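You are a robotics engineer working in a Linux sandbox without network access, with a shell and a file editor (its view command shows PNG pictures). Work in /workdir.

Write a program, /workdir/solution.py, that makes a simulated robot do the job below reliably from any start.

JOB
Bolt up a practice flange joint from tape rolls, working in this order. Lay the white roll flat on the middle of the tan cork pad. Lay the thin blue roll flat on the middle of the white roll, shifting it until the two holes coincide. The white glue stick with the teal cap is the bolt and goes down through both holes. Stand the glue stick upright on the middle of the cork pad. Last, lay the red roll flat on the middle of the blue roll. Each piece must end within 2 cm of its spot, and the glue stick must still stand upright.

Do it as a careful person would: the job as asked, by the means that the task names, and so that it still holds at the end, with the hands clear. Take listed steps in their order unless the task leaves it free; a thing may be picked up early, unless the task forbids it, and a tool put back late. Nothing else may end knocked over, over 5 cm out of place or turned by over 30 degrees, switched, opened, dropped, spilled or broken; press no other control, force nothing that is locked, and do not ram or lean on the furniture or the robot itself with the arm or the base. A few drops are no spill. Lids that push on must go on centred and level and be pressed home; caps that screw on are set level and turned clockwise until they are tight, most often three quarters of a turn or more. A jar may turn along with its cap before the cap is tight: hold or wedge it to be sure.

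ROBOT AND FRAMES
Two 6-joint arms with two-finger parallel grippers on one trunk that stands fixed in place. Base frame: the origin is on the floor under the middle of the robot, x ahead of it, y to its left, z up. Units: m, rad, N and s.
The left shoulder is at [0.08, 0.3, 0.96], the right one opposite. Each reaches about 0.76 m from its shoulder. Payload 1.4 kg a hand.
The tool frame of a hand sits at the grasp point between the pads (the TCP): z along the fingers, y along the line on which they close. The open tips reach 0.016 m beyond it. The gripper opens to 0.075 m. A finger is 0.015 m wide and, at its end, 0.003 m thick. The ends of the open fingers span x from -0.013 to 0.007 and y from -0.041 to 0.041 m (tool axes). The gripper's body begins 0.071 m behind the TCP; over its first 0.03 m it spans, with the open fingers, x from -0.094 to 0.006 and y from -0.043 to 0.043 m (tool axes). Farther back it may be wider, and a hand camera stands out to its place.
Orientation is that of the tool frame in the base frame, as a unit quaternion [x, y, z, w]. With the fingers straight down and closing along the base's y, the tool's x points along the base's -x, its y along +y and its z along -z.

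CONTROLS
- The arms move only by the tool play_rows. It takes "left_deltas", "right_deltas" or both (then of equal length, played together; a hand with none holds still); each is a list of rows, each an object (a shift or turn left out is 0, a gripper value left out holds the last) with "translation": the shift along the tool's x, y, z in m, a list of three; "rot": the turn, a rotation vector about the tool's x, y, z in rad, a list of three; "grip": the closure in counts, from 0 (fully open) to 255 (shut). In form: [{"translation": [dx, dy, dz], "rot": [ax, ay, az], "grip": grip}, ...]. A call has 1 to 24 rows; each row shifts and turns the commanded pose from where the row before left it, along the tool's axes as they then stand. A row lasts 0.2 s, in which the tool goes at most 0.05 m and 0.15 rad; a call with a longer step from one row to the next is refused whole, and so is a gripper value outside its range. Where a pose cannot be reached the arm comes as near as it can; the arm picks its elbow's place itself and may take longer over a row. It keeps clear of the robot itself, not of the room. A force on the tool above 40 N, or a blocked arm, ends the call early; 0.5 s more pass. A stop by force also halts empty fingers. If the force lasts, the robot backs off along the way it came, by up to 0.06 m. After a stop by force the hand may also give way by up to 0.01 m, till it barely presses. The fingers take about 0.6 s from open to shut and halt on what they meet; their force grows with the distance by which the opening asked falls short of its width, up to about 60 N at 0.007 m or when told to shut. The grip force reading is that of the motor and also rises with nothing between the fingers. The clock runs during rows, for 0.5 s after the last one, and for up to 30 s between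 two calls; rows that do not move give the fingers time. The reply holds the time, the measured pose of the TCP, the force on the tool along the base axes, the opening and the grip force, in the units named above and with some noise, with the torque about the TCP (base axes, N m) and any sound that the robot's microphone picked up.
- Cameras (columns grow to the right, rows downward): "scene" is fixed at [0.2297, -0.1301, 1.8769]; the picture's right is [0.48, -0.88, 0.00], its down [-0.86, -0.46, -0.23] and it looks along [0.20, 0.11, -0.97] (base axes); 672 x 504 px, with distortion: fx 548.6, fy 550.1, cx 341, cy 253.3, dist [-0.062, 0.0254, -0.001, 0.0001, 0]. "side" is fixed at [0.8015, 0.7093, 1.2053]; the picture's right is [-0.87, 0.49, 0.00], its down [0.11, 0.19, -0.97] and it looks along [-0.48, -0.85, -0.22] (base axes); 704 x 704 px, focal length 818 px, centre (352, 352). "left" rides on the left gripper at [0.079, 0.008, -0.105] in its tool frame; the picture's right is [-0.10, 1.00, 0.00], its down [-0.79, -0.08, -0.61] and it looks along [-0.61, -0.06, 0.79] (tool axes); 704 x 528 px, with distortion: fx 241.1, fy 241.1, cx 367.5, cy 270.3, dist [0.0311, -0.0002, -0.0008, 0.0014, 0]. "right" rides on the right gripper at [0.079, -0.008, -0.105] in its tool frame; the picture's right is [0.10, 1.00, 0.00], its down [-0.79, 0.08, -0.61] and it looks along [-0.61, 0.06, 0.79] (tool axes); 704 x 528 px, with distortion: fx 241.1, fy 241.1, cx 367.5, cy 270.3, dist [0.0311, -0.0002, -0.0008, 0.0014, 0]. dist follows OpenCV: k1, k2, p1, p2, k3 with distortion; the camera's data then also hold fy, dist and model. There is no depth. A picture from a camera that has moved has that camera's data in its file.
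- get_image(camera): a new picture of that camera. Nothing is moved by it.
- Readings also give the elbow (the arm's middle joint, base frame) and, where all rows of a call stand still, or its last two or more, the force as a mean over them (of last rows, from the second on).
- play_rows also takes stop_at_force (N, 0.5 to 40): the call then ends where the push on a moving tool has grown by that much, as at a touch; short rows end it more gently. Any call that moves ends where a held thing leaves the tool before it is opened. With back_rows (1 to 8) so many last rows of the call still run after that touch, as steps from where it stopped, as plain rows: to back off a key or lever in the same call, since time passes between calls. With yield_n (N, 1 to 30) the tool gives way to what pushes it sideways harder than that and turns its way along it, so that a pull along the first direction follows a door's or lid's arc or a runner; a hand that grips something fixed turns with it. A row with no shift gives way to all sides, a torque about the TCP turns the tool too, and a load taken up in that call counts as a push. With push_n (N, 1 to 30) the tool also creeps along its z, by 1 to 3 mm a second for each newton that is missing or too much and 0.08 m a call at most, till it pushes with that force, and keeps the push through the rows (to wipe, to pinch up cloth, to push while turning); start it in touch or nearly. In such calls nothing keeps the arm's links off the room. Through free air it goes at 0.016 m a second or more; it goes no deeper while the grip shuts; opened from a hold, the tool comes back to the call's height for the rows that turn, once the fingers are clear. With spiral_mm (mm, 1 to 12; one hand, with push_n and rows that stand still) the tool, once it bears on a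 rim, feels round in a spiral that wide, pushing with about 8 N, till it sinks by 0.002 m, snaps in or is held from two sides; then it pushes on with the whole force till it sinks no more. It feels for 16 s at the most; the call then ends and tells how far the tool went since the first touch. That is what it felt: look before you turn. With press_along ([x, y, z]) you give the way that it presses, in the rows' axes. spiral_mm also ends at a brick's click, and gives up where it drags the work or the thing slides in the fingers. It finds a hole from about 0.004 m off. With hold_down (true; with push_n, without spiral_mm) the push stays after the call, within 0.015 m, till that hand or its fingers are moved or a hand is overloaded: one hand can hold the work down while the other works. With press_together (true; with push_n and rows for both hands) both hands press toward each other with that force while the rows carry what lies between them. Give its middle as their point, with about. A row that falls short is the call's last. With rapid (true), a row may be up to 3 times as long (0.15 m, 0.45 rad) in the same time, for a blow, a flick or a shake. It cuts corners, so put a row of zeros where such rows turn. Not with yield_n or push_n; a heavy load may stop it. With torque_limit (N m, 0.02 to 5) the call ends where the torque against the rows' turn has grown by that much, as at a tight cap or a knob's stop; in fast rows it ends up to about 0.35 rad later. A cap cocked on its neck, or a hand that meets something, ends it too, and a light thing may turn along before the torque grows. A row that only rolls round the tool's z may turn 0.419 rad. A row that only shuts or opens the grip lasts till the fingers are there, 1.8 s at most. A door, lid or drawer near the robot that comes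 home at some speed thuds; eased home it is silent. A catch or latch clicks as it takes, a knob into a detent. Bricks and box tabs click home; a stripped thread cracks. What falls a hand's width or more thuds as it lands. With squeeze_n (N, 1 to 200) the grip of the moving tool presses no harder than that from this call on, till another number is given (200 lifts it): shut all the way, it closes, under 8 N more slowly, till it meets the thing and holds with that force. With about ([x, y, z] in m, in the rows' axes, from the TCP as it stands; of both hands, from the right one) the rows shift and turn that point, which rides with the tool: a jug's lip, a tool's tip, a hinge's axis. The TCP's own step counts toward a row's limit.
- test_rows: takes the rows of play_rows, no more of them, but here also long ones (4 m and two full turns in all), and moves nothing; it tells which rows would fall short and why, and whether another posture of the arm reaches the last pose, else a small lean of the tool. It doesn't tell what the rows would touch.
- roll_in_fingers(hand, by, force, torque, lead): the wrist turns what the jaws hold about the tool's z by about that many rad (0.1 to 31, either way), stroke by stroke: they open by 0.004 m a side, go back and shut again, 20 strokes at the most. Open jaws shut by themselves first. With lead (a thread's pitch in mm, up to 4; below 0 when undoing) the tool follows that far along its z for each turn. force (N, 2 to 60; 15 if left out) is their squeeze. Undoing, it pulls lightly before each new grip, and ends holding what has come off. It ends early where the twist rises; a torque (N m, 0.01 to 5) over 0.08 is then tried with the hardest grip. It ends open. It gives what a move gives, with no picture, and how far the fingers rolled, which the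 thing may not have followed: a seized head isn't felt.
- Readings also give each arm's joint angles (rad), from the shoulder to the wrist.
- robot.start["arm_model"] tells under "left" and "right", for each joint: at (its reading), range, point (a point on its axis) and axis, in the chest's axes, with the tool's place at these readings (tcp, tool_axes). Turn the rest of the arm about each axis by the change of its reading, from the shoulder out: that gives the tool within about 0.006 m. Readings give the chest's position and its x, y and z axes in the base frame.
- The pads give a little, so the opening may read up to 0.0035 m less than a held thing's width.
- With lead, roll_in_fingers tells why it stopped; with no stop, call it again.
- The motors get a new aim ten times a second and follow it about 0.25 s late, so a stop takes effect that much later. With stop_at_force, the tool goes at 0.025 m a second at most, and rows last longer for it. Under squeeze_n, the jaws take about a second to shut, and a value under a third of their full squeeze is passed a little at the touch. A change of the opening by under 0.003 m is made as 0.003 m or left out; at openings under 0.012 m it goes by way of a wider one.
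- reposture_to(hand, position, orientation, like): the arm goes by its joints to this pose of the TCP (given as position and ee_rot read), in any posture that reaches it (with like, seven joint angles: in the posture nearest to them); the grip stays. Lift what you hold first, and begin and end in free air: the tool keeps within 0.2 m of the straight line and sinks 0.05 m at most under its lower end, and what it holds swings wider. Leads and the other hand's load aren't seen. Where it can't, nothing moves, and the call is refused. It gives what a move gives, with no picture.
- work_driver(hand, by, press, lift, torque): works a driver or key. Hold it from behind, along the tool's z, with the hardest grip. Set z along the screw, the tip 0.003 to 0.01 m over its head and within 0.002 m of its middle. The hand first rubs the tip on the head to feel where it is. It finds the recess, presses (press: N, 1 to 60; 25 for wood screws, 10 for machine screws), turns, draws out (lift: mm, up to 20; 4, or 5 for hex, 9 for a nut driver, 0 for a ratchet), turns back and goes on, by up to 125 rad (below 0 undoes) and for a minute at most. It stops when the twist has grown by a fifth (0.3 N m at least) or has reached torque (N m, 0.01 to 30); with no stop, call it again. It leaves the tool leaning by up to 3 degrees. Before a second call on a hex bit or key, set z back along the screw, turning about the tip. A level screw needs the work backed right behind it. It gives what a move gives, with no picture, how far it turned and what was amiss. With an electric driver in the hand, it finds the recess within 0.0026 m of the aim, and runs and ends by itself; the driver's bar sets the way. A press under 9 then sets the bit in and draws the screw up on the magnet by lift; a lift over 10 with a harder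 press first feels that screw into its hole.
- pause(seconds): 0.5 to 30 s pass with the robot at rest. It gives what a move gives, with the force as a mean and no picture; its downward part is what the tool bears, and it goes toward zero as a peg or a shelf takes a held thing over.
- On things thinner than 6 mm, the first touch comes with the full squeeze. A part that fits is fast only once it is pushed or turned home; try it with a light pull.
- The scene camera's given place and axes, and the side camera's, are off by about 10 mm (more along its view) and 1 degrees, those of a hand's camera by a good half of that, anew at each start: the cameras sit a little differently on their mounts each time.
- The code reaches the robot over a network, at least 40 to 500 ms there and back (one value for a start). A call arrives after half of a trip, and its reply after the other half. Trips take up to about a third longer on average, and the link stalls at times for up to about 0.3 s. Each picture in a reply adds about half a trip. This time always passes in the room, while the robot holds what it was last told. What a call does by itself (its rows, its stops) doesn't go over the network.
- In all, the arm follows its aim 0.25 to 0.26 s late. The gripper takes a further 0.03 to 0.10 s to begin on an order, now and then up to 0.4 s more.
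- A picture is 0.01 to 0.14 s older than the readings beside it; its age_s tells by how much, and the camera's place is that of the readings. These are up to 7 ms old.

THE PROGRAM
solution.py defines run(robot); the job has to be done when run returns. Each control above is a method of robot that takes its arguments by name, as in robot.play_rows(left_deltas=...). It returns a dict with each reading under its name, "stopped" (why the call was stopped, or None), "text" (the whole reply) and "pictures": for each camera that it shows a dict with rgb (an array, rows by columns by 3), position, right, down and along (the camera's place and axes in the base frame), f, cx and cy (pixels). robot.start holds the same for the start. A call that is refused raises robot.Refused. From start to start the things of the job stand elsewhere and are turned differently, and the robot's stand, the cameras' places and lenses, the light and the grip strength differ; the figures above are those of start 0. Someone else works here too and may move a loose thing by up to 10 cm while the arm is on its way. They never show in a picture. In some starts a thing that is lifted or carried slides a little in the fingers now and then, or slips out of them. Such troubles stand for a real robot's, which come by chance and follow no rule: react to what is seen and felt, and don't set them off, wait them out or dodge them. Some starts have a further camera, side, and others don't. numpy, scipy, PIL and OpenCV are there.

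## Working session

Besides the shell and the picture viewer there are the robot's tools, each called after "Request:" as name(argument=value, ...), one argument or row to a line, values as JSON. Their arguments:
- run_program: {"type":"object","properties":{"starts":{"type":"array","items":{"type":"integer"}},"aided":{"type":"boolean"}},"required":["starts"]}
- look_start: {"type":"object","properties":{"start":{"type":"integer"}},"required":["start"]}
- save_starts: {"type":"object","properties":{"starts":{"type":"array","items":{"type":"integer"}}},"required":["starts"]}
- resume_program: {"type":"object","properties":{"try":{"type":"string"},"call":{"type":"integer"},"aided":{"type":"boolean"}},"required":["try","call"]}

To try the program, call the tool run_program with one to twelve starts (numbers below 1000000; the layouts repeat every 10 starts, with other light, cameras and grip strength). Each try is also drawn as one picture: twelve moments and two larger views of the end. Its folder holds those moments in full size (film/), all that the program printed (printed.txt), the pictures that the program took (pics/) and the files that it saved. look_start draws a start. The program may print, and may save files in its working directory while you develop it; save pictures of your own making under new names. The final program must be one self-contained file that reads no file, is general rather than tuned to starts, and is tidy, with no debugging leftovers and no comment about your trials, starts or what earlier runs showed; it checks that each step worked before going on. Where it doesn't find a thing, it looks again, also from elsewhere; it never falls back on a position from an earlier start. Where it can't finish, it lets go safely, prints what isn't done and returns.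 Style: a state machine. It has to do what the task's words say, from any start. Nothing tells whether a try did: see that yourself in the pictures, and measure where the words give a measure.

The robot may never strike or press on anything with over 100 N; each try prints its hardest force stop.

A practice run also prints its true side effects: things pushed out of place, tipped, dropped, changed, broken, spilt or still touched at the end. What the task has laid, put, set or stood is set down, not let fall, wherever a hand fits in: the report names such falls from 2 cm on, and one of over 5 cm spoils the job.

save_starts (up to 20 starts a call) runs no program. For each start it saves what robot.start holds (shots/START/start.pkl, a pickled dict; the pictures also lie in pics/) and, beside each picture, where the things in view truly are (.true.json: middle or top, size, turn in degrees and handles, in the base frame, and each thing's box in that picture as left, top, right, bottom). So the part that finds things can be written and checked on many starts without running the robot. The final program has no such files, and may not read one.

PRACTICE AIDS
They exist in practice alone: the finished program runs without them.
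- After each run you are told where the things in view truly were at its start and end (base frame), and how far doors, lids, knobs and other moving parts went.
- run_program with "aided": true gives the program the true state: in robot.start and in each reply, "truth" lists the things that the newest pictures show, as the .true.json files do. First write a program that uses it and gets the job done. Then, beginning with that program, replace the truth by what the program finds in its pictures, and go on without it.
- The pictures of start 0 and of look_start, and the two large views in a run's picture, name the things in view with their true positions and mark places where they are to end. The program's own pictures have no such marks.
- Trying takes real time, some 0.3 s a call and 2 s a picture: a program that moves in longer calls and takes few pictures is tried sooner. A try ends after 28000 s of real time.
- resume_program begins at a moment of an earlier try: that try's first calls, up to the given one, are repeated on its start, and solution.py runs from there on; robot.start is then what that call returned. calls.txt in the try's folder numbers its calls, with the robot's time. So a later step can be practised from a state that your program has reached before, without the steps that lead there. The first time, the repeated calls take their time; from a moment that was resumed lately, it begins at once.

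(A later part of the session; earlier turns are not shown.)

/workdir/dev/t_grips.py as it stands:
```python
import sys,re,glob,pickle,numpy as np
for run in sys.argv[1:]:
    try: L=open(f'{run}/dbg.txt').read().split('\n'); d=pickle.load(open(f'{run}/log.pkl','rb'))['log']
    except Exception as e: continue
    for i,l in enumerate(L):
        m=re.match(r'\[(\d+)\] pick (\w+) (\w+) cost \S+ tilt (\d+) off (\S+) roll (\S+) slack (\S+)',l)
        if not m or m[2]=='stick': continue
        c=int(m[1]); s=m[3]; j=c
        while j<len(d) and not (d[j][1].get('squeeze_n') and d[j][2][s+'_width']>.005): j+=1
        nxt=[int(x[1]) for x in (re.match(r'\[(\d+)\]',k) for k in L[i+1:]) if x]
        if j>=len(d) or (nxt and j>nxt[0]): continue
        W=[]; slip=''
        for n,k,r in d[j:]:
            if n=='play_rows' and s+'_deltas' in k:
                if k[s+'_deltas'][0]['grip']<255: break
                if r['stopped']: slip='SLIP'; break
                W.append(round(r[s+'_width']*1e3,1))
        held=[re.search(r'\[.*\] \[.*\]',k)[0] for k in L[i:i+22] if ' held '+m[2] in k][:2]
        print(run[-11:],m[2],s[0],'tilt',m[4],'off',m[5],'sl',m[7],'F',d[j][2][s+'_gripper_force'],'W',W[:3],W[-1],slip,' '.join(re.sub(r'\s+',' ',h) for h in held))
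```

Request:
run_program(
  starts=[13,23,17,31,27,4,43,47,35,39],
)

```text
start 13: the program ran to its end; ended at 356 s after 199 calls; force stops 0; side effects: none; picture: runs/013_start13/film.png
truly, at the start (base frame, m): parcel tape roll middle [0.547, -0.286, 0.924], turned -84.0 degrees; cork pad middle [0.644, -0.109, 0.904], turned -84.0 degrees; masking tape middle [0.653, 0.066, 0.912], turned 155.0 degrees; glue stick middle [0.54, 0.02, 0.948], turned 16.0 degrees; parcel tape roll middle [0.815, -0.302, 0.924], turned -142.0 degrees; wax sponge middle [0.63, 0.211, 0.916]; swing tags drawer middle [0.642, 0.03, 0.755], slid to 0.0 (shut 0.0, open 0.32); open wax tin middle [0.8, 0.26, 0.908], turned -180.0 degrees; care cards drawer middle [0.642, -0.51, 0.755], slid to 0.0 (shut 0.0, open 0.32)
truly, at the end (base frame, m): parcel tape roll middle [0.647, -0.108, 0.932], turned -59.0 degrees; cork pad middle [0.644, -0.109, 0.904], turned -84.0 degrees; masking tape middle [0.652, -0.105, 0.968], turned 134.0 degrees; glue stick middle [0.649, -0.109, 0.956], turned 8.0 degrees; parcel tape roll middle [0.655, -0.101, 1.005], turned -118.0 degrees; wax sponge middle [0.63, 0.211, 0.916]
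truly, parts that move: swing tags drawer slides from 0 (shut) to 320 (open) mm: 0 at the start, 0 to 0 on the way, 0 at the end; care cards drawer slides from 0 (shut) to 320 (open) mm: 0 at the start, 0 to 0 on the way, 0 at the end; sensitivity dial turns from 0 (shut) to 70 (open) degrees: -0 at the start, -0 to -0 on the way, -0 at the end; needle detector switch turns from -7 (shut) to 7 (open) degrees: -7 at the start, -7 to -7 on the way, -7 at the end
Trouble: the blue roll is not where it was.
Drew the red roll nearer.
The joint is done.

start 23: the program ran to its end; ended at 292 s after 178 calls; force stops 0; side effects: none; picture: runs/013_start23/film.png
truly, at the start (base frame, m): parcel tape roll middle [0.547, -0.286, 0.924], turned -84.0 degrees; cork pad middle [0.644, -0.109, 0.904], turned -84.0 degrees; masking tape middle [0.653, 0.066, 0.912], turned 155.0 degrees; glue stick middle [0.54, 0.02, 0.948], turned 16.0 degrees; parcel tape roll middle [0.815, -0.302, 0.924], turned -142.0 degrees; wax sponge middle [0.63, 0.211, 0.916]; swing tags drawer middle [0.642, 0.03, 0.755], slid to 0.0 (shut 0.0, open 0.32); open wax tin middle [0.8, 0.26, 0.908], turned -180.0 degrees; care cards drawer middle [0.642, -0.51, 0.755], slid to 0.0 (shut 0.0, open 0.32)
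truly, at the end (base frame, m): parcel tape roll middle [0.649, -0.11, 0.932], turned -53.0 degrees; cork pad middle [0.644, -0.109, 0.904], turned -84.0 degrees; masking tape middle [0.649, -0.11, 0.968], turned 146.0 degrees; glue stick middle [0.647, -0.107, 0.956], turned -5.0 degrees; parcel tape roll middle [0.651, -0.11, 1.005], turned -140.0 degrees; wax sponge middle [0.63, 0.211, 0.916]
truly, parts that move: swing tags drawer slides from 0 (shut) to 320 (open) mm: 0 at the start, 0 to 0 on the way, 0 at the end; care cards drawer slides from 0 (shut) to 320 (open) mm: 0 at the start, 0 to 0 on the way, 0 at the end; sensitivity dial turns from 0 (shut) to 70 (open) degrees: -0 at the start, -0 to -0 on the way, -0 at the end; needle detector switch turns from -7 (shut) to 7 (open) degrees: -7 at the start, -7 to -7 on the way, -7 at the end
Drew the blue roll nearer.
Drew the red roll nearer.
Drew the red roll nearer.
The joint is done.

start 17: the program ran to its end; ended at 255 s after 139 calls; force stops 0; side effects: none; picture: runs/013_start17/film.png
truly, at the start (base frame, m): parcel tape roll middle [0.533, -0.199, 0.924], turned -6.0 degrees; cork pad middle [0.562, -0.018, 0.904], turned 175.0 degrees; masking tape middle [0.693, 0.178, 0.912], turned 84.0 degrees; glue stick middle [0.525, 0.192, 0.948], turned -176.0 degrees; parcel tape roll middle [0.802, -0.106, 0.924], turned -127.0 degrees; wax sponge middle [0.658, 0.3, 0.916]; care cards drawer middle [0.642, -0.46, 0.755], slid to 0.0 (shut 0.0, open 0.32); swing tags drawer middle [0.642, 0.08, 0.755], slid to 0.0 (shut 0.0, open 0.32); open wax tin middle [0.8, 0.31, 0.908], turned -180.0 degrees
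truly, at the end (base frame, m): parcel tape roll middle [0.567, -0.019, 0.932], turned 13.0 degrees; cork pad middle [0.562, -0.018, 0.904], turned 175.0 degrees; masking tape middle [0.567, -0.021, 0.968], turned 87.0 degrees; glue stick middle [0.568, -0.02, 0.956], turned 168.0 degrees; parcel tape roll middle [0.572, -0.021, 1.005], turned -106.0 degrees; wax sponge middle [0.658, 0.3, 0.916]
truly, parts that move: care cards drawer slides from 0 (shut) to 320 (open) mm: 0 at the start, 0 to 0 on the way, 0 at the end; swing tags drawer slides from 0 (shut) to 320 (open) mm: 0 at the start, 0 to 0 on the way, 0 at the end; sensitivity dial turns from 0 (shut) to 70 (open) degrees: -0 at the start, -0 to -0 on the way, -0 at the end
Drew the red roll nearer.
The joint is done.

start 31: the program ran to its end; ended at 206 s after 128 calls; force stops 0; side effects: none; picture: runs/013_start31/film.png
truly, at the start (base frame, m): parcel tape roll middle [0.551, -0.145, 0.924], turned 171.0 degrees; cork pad middle [0.59, 0.01, 0.904], turned -165.0 degrees; masking tape middle [0.639, 0.17, 0.912], turned -163.0 degrees; glue stick middle [0.52, 0.155, 0.948], turned 139.0 degrees; parcel tape roll middle [0.754, -0.226, 0.924], turned 150.0 degrees; wax sponge middle [0.599, 0.3, 0.916]; care cards drawer middle [0.642, -0.46, 0.755], slid to 0.0 (shut 0.0, open 0.32); swing tags drawer middle [0.642, 0.08, 0.755], slid to 0.0 (shut 0.0, open 0.32); open wax tin middle [0.8, 0.31, 0.908], turned -180.0 degrees
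truly, at the end (base frame, m): parcel tape roll middle [0.595, 0.012, 0.932], turned -166.0 degrees; cork pad middle [0.59, 0.01, 0.904], turned -165.0 degrees; masking tape middle [0.599, 0.009, 0.968], turned 145.0 degrees; glue stick middle [0.594, 0.01, 0.956], turned 134.0 degrees; parcel tape roll middle [0.601, 0.009, 1.005], turned 156.0 degrees; wax sponge middle [0.599, 0.3, 0.916]
truly, parts that move: care cards drawer slides from 0 (shut) to 320 (open) mm: 0 at the start, 0 to 0 on the way, 0 at the end; swing tags drawer slides from 0 (shut) to 320 (open) mm: 0 at the start, 0 to 0 on the way, 0 at the end; sensitivity dial turns from 0 (shut) to 70 (open) degrees: -0 at the start, -0 to -0 on the way, -0 at the end
The joint is done.

start 27: the program ran to its end; ended at 268 s after 153 calls; force stops 0; side effects: none; picture: runs/013_start27/film.png
truly, at the start (base frame, m): parcel tape roll middle [0.533, -0.199, 0.924], turned -6.0 degrees; cork pad middle [0.562, -0.018, 0.904], turned 175.0 degrees; masking tape middle [0.693, 0.178, 0.912], turned 84.0 degrees; glue stick middle [0.525, 0.192, 0.948], turned -176.0 degrees; parcel tape roll middle [0.802, -0.106, 0.924], turned -127.0 degrees; wax sponge middle [0.658, 0.3, 0.916]; care cards drawer middle [0.642, -0.46, 0.755], slid to 0.0 (shut 0.0, open 0.32); swing tags drawer middle [0.642, 0.08, 0.755], slid to 0.0 (shut 0.0, open 0.32); open wax tin middle [0.8, 0.31, 0.908], turned -180.0 degrees
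truly, at the end (base frame, m): parcel tape roll middle [0.565, -0.018, 0.932], turned 23.0 degrees; cork pad middle [0.562, -0.018, 0.904], turned 175.0 degrees; masking tape middle [0.565, -0.02, 0.968], turned 87.0 degrees; glue stick middle [0.566, -0.02, 0.956], turned 163.0 degrees; parcel tape roll middle [0.565, -0.021, 1.005], turned -125.0 degrees; wax sponge middle [0.658, 0.3, 0.916]; care cards drawer middle [0.642, -0.46, 0.755], slid to 0.0 (shut 0.0, open 0.32)
truly, parts that move: care cards drawer slides from 0 (shut) to 320 (open) mm: 0 at the start, 0 to 0 on the way, 0 at the end; swing tags drawer slides from 0 (shut) to 320 (open) mm: 0 at the start, 0 to 0 on the way, 0 at the end
Trouble: the red roll is not where it was.
The joint is done.

start 4: the program ran to its end; ended at 206 s after 130 calls; force stops 0; side effects: none; picture: runs/013_start4/film.png
truly, at the start (base frame, m): parcel tape roll middle [0.586, -0.178, 0.924], turned 121.0 degrees; cork pad middle [0.601, 0.007, 0.904], turned 89.0 degrees; masking tape middle [0.663, 0.162, 0.912], turned -108.0 degrees; glue stick middle [0.561, 0.235, 0.948], turned -24.0 degrees; parcel tape roll middle [0.756, -0.242, 0.924], turned -137.0 degrees; wax sponge middle [0.68, 0.296, 0.916]; care cards drawer middle [0.692, -0.51, 0.755], slid to 0.0 (shut 0.0, open 0.32); swing tags drawer middle [0.692, 0.03, 0.755], slid to 0.0 (shut 0.0, open 0.32)
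truly, at the end (base frame, m): parcel tape roll middle [0.604, 0.006, 0.932], turned 152.0 degrees; cork pad middle [0.601, 0.007, 0.904], turned 89.0 degrees; masking tape middle [0.607, 0.005, 0.968], turned -135.0 degrees; glue stick middle [0.605, 0.004, 0.956], turned -49.0 degrees; parcel tape roll middle [0.609, 0.006, 1.005], turned -118.0 degrees
truly, parts that move: care cards drawer slides from 0 (shut) to 320 (open) mm: 0 at the start, 0 to 0 on the way, 0 at the end; swing tags drawer slides from 0 (shut) to 320 (open) mm: 0 at the start, 0 to 0 on the way, 0 at the end
The joint is done.

start 43: the program ran to its end; ended at 297 s after 177 calls; force stops 0; side effects: none; picture: runs/013_start43/film.png
truly, at the start (base frame, m): parcel tape roll middle [0.547, -0.286, 0.924], turned -84.0 degrees; cork pad middle [0.644, -0.109, 0.904], turned -84.0 degrees; masking tape middle [0.653, 0.066, 0.912], turned 155.0 degrees; glue stick middle [0.54, 0.02, 0.948], turned 16.0 degrees; parcel tape roll middle [0.815, -0.302, 0.924], turned -142.0 degrees; wax sponge middle [0.63, 0.211, 0.916]; swing tags drawer middle [0.642, 0.03, 0.755], slid to 0.0 (shut 0.0, open 0.32); open wax tin middle [0.8, 0.26, 0.908], turned -180.0 degrees; care cards drawer middle [0.642, -0.51, 0.755], slid to 0.0 (shut 0.0, open 0.32)
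truly, at the end (base frame, m): parcel tape roll middle [0.646, -0.109, 0.932], turned -46.0 degrees; cork pad middle [0.644, -0.109, 0.904], turned -84.0 degrees; masking tape middle [0.652, -0.105, 0.968], turned 154.0 degrees; glue stick middle [0.648, -0.106, 0.956], turned 1.0 degrees; parcel tape roll middle [0.655, -0.103, 1.005], turned -124.0 degrees; wax sponge middle [0.63, 0.211, 0.916]
truly, parts that move: swing tags drawer slides from 0 (shut) to 320 (open) mm: 0 at the start, 0 to 0 on the way, 0 at the end; care cards drawer slides from 0 (shut) to 320 (open) mm: 0 at the start, 0 to 0 on the way, 0 at the end; sensitivity dial turns from 0 (shut) to 70 (open) degrees: -0 at the start, -0 to -0 on the way, -0 at the end; needle detector switch turns from -7 (shut) to 7 (open) degrees: -7 at the start, -7 to -7 on the way, -7 at the end
Drew the blue roll nearer.
Drew the red roll nearer.
Drew the red roll nearer.
The joint is done.

start 47: the program ran to its end; ended at 480 s after 299 calls; force stops 0; side effects: none; picture: runs/013_start47/film.png
truly, at the start (base frame, m): parcel tape roll middle [0.533, -0.199, 0.924], turned -6.0 degrees; cork pad middle [0.562, -0.018, 0.904], turned 175.0 degrees; masking tape middle [0.693, 0.178, 0.912], turned 84.0 degrees; glue stick middle [0.525, 0.192, 0.948], turned -176.0 degrees; parcel tape roll middle [0.802, -0.106, 0.924], turned -127.0 degrees; wax sponge middle [0.658, 0.3, 0.916]; care cards drawer middle [0.642, -0.46, 0.755], slid to 0.0 (shut 0.0, open 0.32); swing tags drawer middle [0.642, 0.08, 0.755], slid to 0.0 (shut 0.0, open 0.32); open wax tin middle [0.8, 0.31, 0.908], turned -180.0 degrees
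truly, at the end (base frame, m): parcel tape roll middle [0.561, -0.015, 0.932], turned 28.0 degrees; cork pad middle [0.562, -0.018, 0.904], turned 175.0 degrees; masking tape middle [0.564, -0.015, 0.968], turned 86.0 degrees; glue stick middle [0.564, -0.019, 0.956], turned 120.0 degrees; parcel tape roll middle [0.568, -0.012, 1.005], turned -88.0 degrees; wax sponge middle [0.658, 0.3, 0.916]; care cards drawer middle [0.642, -0.46, 0.755], slid to 0.0 (shut 0.0, open 0.32)
truly, parts that move: care cards drawer slides from 0 (shut) to 320 (open) mm: 0 at the start, 0 to 0 on the way, 0 at the end; swing tags drawer slides from 0 (shut) to 320 (open) mm: 0 at the start, 0 to 0 on the way, 0 at the end
Trouble: the white roll is not where it was.
Drew the red roll nearer.
Trouble: the right arm stopped: stopped in row 2 (right hand): the held thing left the tool; the commanded pos
The red roll has slipped out of the fingers.
Trouble: the right arm stopped: stopped in row 8 (right hand): the held thing left the tool; the commanded pos
The red roll has slipped out of the fingers.
Trouble: the right arm stopped: stopped in row 7 (right hand): the held thing left the tool; the commanded pos
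The joint is done.

start 35: the program ran to its end; ended at 228 s after 137 calls; force stops 0; side effects: none; picture: runs/013_start35/film.png
truly, at the start (base frame, m): parcel tape roll middle [0.55, -0.145, 0.924], turned -58.0 degrees; cork pad middle [0.527, 0.033, 0.904], turned 80.0 degrees; masking tape middle [0.592, 0.209, 0.912], turned 39.0 degrees; glue stick middle [0.557, 0.323, 0.948], turned 50.0 degrees; parcel tape roll middle [0.766, -0.136, 0.924], turned 151.0 degrees; wax sponge middle [0.661, 0.35, 0.916]; care cards drawer middle [0.642, -0.41, 0.755], slid to 0.0 (shut 0.0, open 0.32); swing tags drawer middle [0.642, 0.13, 0.755], slid to 0.0 (shut 0.0, open 0.32); open wax tin middle [0.8, 0.36, 0.908], turned -180.0 degrees
truly, at the end (base frame, m): parcel tape roll middle [0.53, 0.035, 0.932], turned -40.0 degrees; cork pad middle [0.527, 0.033, 0.904], turned 80.0 degrees; masking tape middle [0.529, 0.035, 0.968], turned 14.0 degrees; glue stick middle [0.531, 0.032, 0.956], turned 21.0 degrees; parcel tape roll middle [0.531, 0.036, 1.005], turned 158.0 degrees; wax sponge middle [0.661, 0.35, 0.916]; care cards drawer middle [0.642, -0.41, 0.755], slid to 0.0 (shut 0.0, open 0.32)
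truly, parts that move: care cards drawer slides from 0 (shut) to 320 (open) mm: 0 at the start, 0 to 0 on the way, 0 at the end; swing tags drawer slides from 0 (shut) to 320 (open) mm: 0 at the start, 0 to 0 on the way, 0 at the end; sensitivity dial turns from 0 (shut) to 70 (open) degrees: -0 at the start, -0 to -0 on the way, -0 at the end
Drew the red roll nearer.
The joint is done.

start 39: the program ran to its end; ended at 293 s after 192 calls; force stops 0; side effects: none; picture: runs/013_start39/film.png
truly, at the start (base frame, m): parcel tape roll middle [0.58, -0.184, 0.924], turned 180.0 degrees; cork pad middle [0.621, -0.025, 0.904], turned 174.0 degrees; masking tape middle [0.634, 0.104, 0.912], turned -91.0 degrees; glue stick middle [0.58, 0.218, 0.948], turned -74.0 degrees; parcel tape roll middle [0.813, -0.176, 0.924], turned -53.0 degrees; wax sponge middle [0.641, 0.3, 0.916]; care cards drawer middle [0.692, -0.46, 0.755], slid to 0.0 (shut 0.0, open 0.32); swing tags drawer middle [0.692, 0.08, 0.755], slid to 0.0 (shut 0.0, open 0.32)
truly, at the end (base frame, m): parcel tape roll middle [0.622, -0.023, 0.932], turned -180.0 degrees; cork pad middle [0.621, -0.025, 0.904], turned 174.0 degrees; masking tape middle [0.627, -0.024, 0.968], turned -86.0 degrees; glue stick middle [0.624, -0.028, 0.956], turned -93.0 degrees; parcel tape roll middle [0.63, -0.022, 1.005], turned -104.0 degrees; wax sponge middle [0.641, 0.3, 0.916]
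truly, parts that move: care cards drawer slides from 0 (shut) to 320 (open) mm: 0 at the start, 0 to 0 on the way, 0 at the end; swing tags drawer slides from 0 (shut) to 320 (open) mm: 0 at the start, 0 to 0 on the way, 0 at the end; sensitivity dial turns from 0 (shut) to 70 (open) degrees: -0 at the start, -0 to -0 on the way, -0 at the end
Drew the red roll nearer.
Trouble: the right arm stopped: stopped in row 1 (right hand): the held thing left the tool; the commanded pos
The red roll has slipped out of the fingers.
Trouble: the right arm stopped: stopped in row 7 (right hand): the held thing left the tool; the commanded pos
The red roll has slipped out of the fingers.
The joint is done.
```

```bash
cd /workdir/dev; ls; wc -l p*.py; python3 t_grips.py ../runs/013_* | sort -k2,2 -k5,5n
```

```text
arm.py
base.py
build.sh
calls.py
col.py
data.py
e1.py
e10.py
e2.py
e3.py
e4.py
e5.py
e6.py
e7.py
e8.py
e9.py
ed.py
fing.py
kin.py
lib.py
mont.py
old007.py
p0_head.py
p1_vision.py
p2_map.py
p3_arm.py
p4_plan.py
p5_job.py
replay.py
rp.py
shim.py
show.sh
sol009.py
t1.py
t_find.py
t_grips.py
t_hand.py
t_lag.py
t_map.py
t_plan.py
t_scene.py
t_stick.py
t_zoom.py
  149 p0_head.py
  322 p1_vision.py
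  296 p2_map.py
  256 p3_arm.py
  280 p4_plan.py
  323 p5_job.py
 1626 total
013_start35 blue l tilt 38 off -0 sl 70 F 54.9 W [17.8, 17.8, 17.8] 17.8  [1 2 1] [ 0.1 -0.1 -0. ] [0 0 0] [ 0.1 0.1 -0. ]
013_start47 blue r tilt 44 off -1 sl 52 F 52.8 W [17.9, 17.9, 17.9] 17.9  [1 0 0] [-0.4 -0.2 0. ] [0 0 0] [ 0.1 -0.1 -0. ]
013_start17 blue l tilt 50 off -25 sl 37 F 53.2 W [18.5, 18.5, 18.5] 18.5  [3 1 1] [ 0.3 -0.3 -0. ] [0 0 0] [ 0.1 -0. -0. ]
013_start27 blue l tilt 50 off -25 sl 46 F 52.1 W [18.6, 18.6, 18.6] 18.6  [3 1 0] [-0.1 -0.2 0. ] [0 0 0] [ 0.2 -0.3 -0. ]
013_start47 blue l tilt 50 off -26 sl 39 F 53.1 W [18.9, 18.9, 16.8] 16.8  [3 1 1] [ 0.1 0.1 -0. ] [ 6 -4 -12] [-6.3 -4.7 -0. ]
/013_start4 blue l tilt 53 off -3 sl 54 F 53.1 W [18.6, 18.6, 18.6] 18.6  [3 1 0] [ 0.1 -0.3 -0. ] [0 0 0] [ 0.1 0.2 -0. ]
013_start13 blue r tilt 53 off 32 sl 27 F 54.0 W [18.1, 18.1, 18.1] 17.4  [3 2 0] [ 0.4 -0.6 -0. ] [ 1 0 -1] [ 0.3 -1. -0. ]
013_start23 blue r tilt 53 off 9 sl 26 F 54.3 W [17.2, 17.2, 17.2] 17.2  [-1 1 2] [ 0.5 0.2 -0. ] [ 0 -1 0] [-0. -0.1 -0. ]
013_start31 blue l tilt 53 off 26 sl 43 F 50.7 W [18.8, 18.8, 18.8] 18.8  [2 1 2] [ 0.1 -0.4 0. ] [0 0 0] [-0.1 0. 0. ]
013_start39 blue l tilt 53 off -28 sl 64 F 57.0 W [17.5, 17.5, 17.5] 17.3  [ 0 1 -1] [0.2 0.3 0. ] [0 0 0] [-0.1 -0.1 -0. ]
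013_start43 blue r tilt 53 off -1 sl 27 F 54.0 W [19.1, 19.1, 19.1] 19.1  [ 0 -1 0] [-0.2 0.4 0. ] [0 0 0] [ 0.2 -0.3 -0. ]
013_start35 red r tilt 56 off 10 sl 44 F 55.0 W [17.6, 18.5, 14.7] 14.7  [-2 0 -8] [ 0.5 -1.2 -0. ] [0 0 0] [0. 0.1 0. ]
013_start17 red r tilt 59 off 13 sl 39 F 52.5 W [20.0, 20.0, 20.0] 19.8  [2 1 2] [-0.2 -0.6 0. ] [0 0 0] [-0.1 0.1 0. ]
013_start43 red r tilt 59 off 13 sl 48 F 54.4 W [15.5, 15.5, 15.5] 15.1  [2 4 0] [ 0.6 -1. -0. ] [ 0 0 -1] [0. 0.6 0. ]
013_start47 red r tilt 59 off -11 sl 39 F 53.2 W [20.6, 20.6, 20.6] 20.6 SLIP [6 1 1] [ 0.7 -1. -0. ]
/013_start4 red r tilt 62 off 13 sl 14 F 52.6 W [15.0, 15.0, 15.0] 15.0  [1 3 1] [0.1 0.1 0. ] [0 0 0] [ 0.1 -0. 0. ]
013_start13 red r tilt 62 off 15 sl 40 F 54.2 W [19.5, 16.7, 16.7] 16.5  [ 7 9 -4] [ 6.6 -3.9 -0.1] [0 0 0] [-0.3 0.3 -0. ]
013_start23 red r tilt 62 off 15 sl 32 F 54.1 W [21.8, 21.8, 21.8] 21.8  [0 3 1] [ 0.2 -0.2 -0. ] [0 0 0] [ 0.2 -0.1 -0. ]
013_start27 red r tilt 62 off 16 sl 10 F 53.2 W [15.2, 15.2, 15.2] 14.8  [1 0 1] [-0.8 -0.3 -0. ] [0 0 0] [-0.1 0.2 0. ]
013_start31 red r tilt 62 off 15 sl 21 F 50.5 W [21.3, 21.3, 21.3] 21.3  [0 1 2] [-0. 0.1 -0. ] [0 0 0] [-0.3 -0.5 0. ]
013_start39 red r tilt 62 off -1 sl 84 F 57.0 W [15.5, 15.5, 15.5] 15.2  [ 3 -1 0] [-0.3 -0.7 -0. ] [0 0 0] [-0.1 -0. -0. ]
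013_start39 red r tilt 62 off -12 sl 43 F 57.0 W [15.0, 15.0, 15.0] 15.0 SLIP [ 2 -2 0] [-0.2 0.2 0. ]
013_start39 red r tilt 62 off -7 sl 51 F 56.6 W [15.2, 15.2, 7.3] 7.3 SLIP [ 2 -2 0] [-0.2 0.2 0. ]
013_start47 red r tilt 62 off -8 sl 42 F 52.7 W [15.2, 15.2, 15.2] 15.0  [ 5 -1 1] [-0. -1. 0.] [ 1 0 -4] [-0.2 0. 0. ]
013_start47 red r tilt 62 off 12 sl 28 F 52.9 W [15.0, 15.0, 15.0] 15.0 SLIP [3 4 1] [-1.1 -0. 0. ]
013_start47 red r tilt 62 off 17 sl 26 F 53.1 W [15.0] 15.0 SLIP [3 4 1] [-1.1 -0. 0. ]
013_start27 white r tilt 44 off 2 sl 138 F 53.1 W [16.0, 16.0, 16.0] 16.0  [-1 3 0] [-0.2 -0.3 0. ] [0 0 0] [ 0.4 -0. -0. ]
013_start35 white r tilt 44 off 2 sl 124 F 54.9 W [21.8, 21.8, 21.8] 21.8  [-2 1 1] [-0.3 -0.3 -0. ] [0 0 0] [0.1 0. 0. ]
013_start47 white r tilt 44 off 1 sl 129 F 53.1 W [17.9, 17.9, 17.9] 17.8  [0 2 0] [-0.1 0.2 0. ] [0 0 0] [ 0.3 0.1 -0. ]
013_start17 white r tilt 47 off -2 sl 146 F 53.1 W [16.6, 16.6, 16.6] 16.4  [0 3 1] [ 0.3 0.1 -0. ] [0 0 0] [ 0.2 -0.2 -0. ]
013_start31 white r tilt 50 off 2 sl 147 F 51.0 W [20.7, 20.7, 20.7] 20.4  [-2 3 -1] [ 1.3 -0.3 -0. ] [0 0 0] [0.3 0.1 0. ]
/013_start4 white r tilt 53 off -2 sl 129 F 52.7 W [17.1, 16.8, 16.8] 16.8  [0 4 1] [ 0.4 -0.5 -0. ] [0 0 0] [-0. 0.6 -0. ]
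013_start23 white r tilt 53 off -1 sl 164 F 53.7 W [22.6, 22.6, 22.6] 22.6  [0 3 1] [-0.1 -0. 0. ] [0 0 0] [ 0. -0.1 0. ]
013_start43 white r tilt 53 off -2 sl 160 F 54.2 W [21.6, 21.6, 21.6] 21.2  [1 0 1] [-0.6 -1.6 0. ] [ 1 0 -1] [-0. 0.4 -0. ]
013_start13 white r tilt 56 off -2 sl 173 F 54.1 W [22.3, 22.3, 22.3] 22.3  [0 0 0] [-0.3 -0.4 -0. ] [0 0 0] [-0.1 -0.2 0. ]
013_start39 white r tilt 56 off -2 sl 147 F 57.3 W [21.3, 21.3, 21.3] 21.3  [ 1 -2 0] [-0.2 -0.2 -0. ] [0 0 0] [-0. -0. -0.]
```

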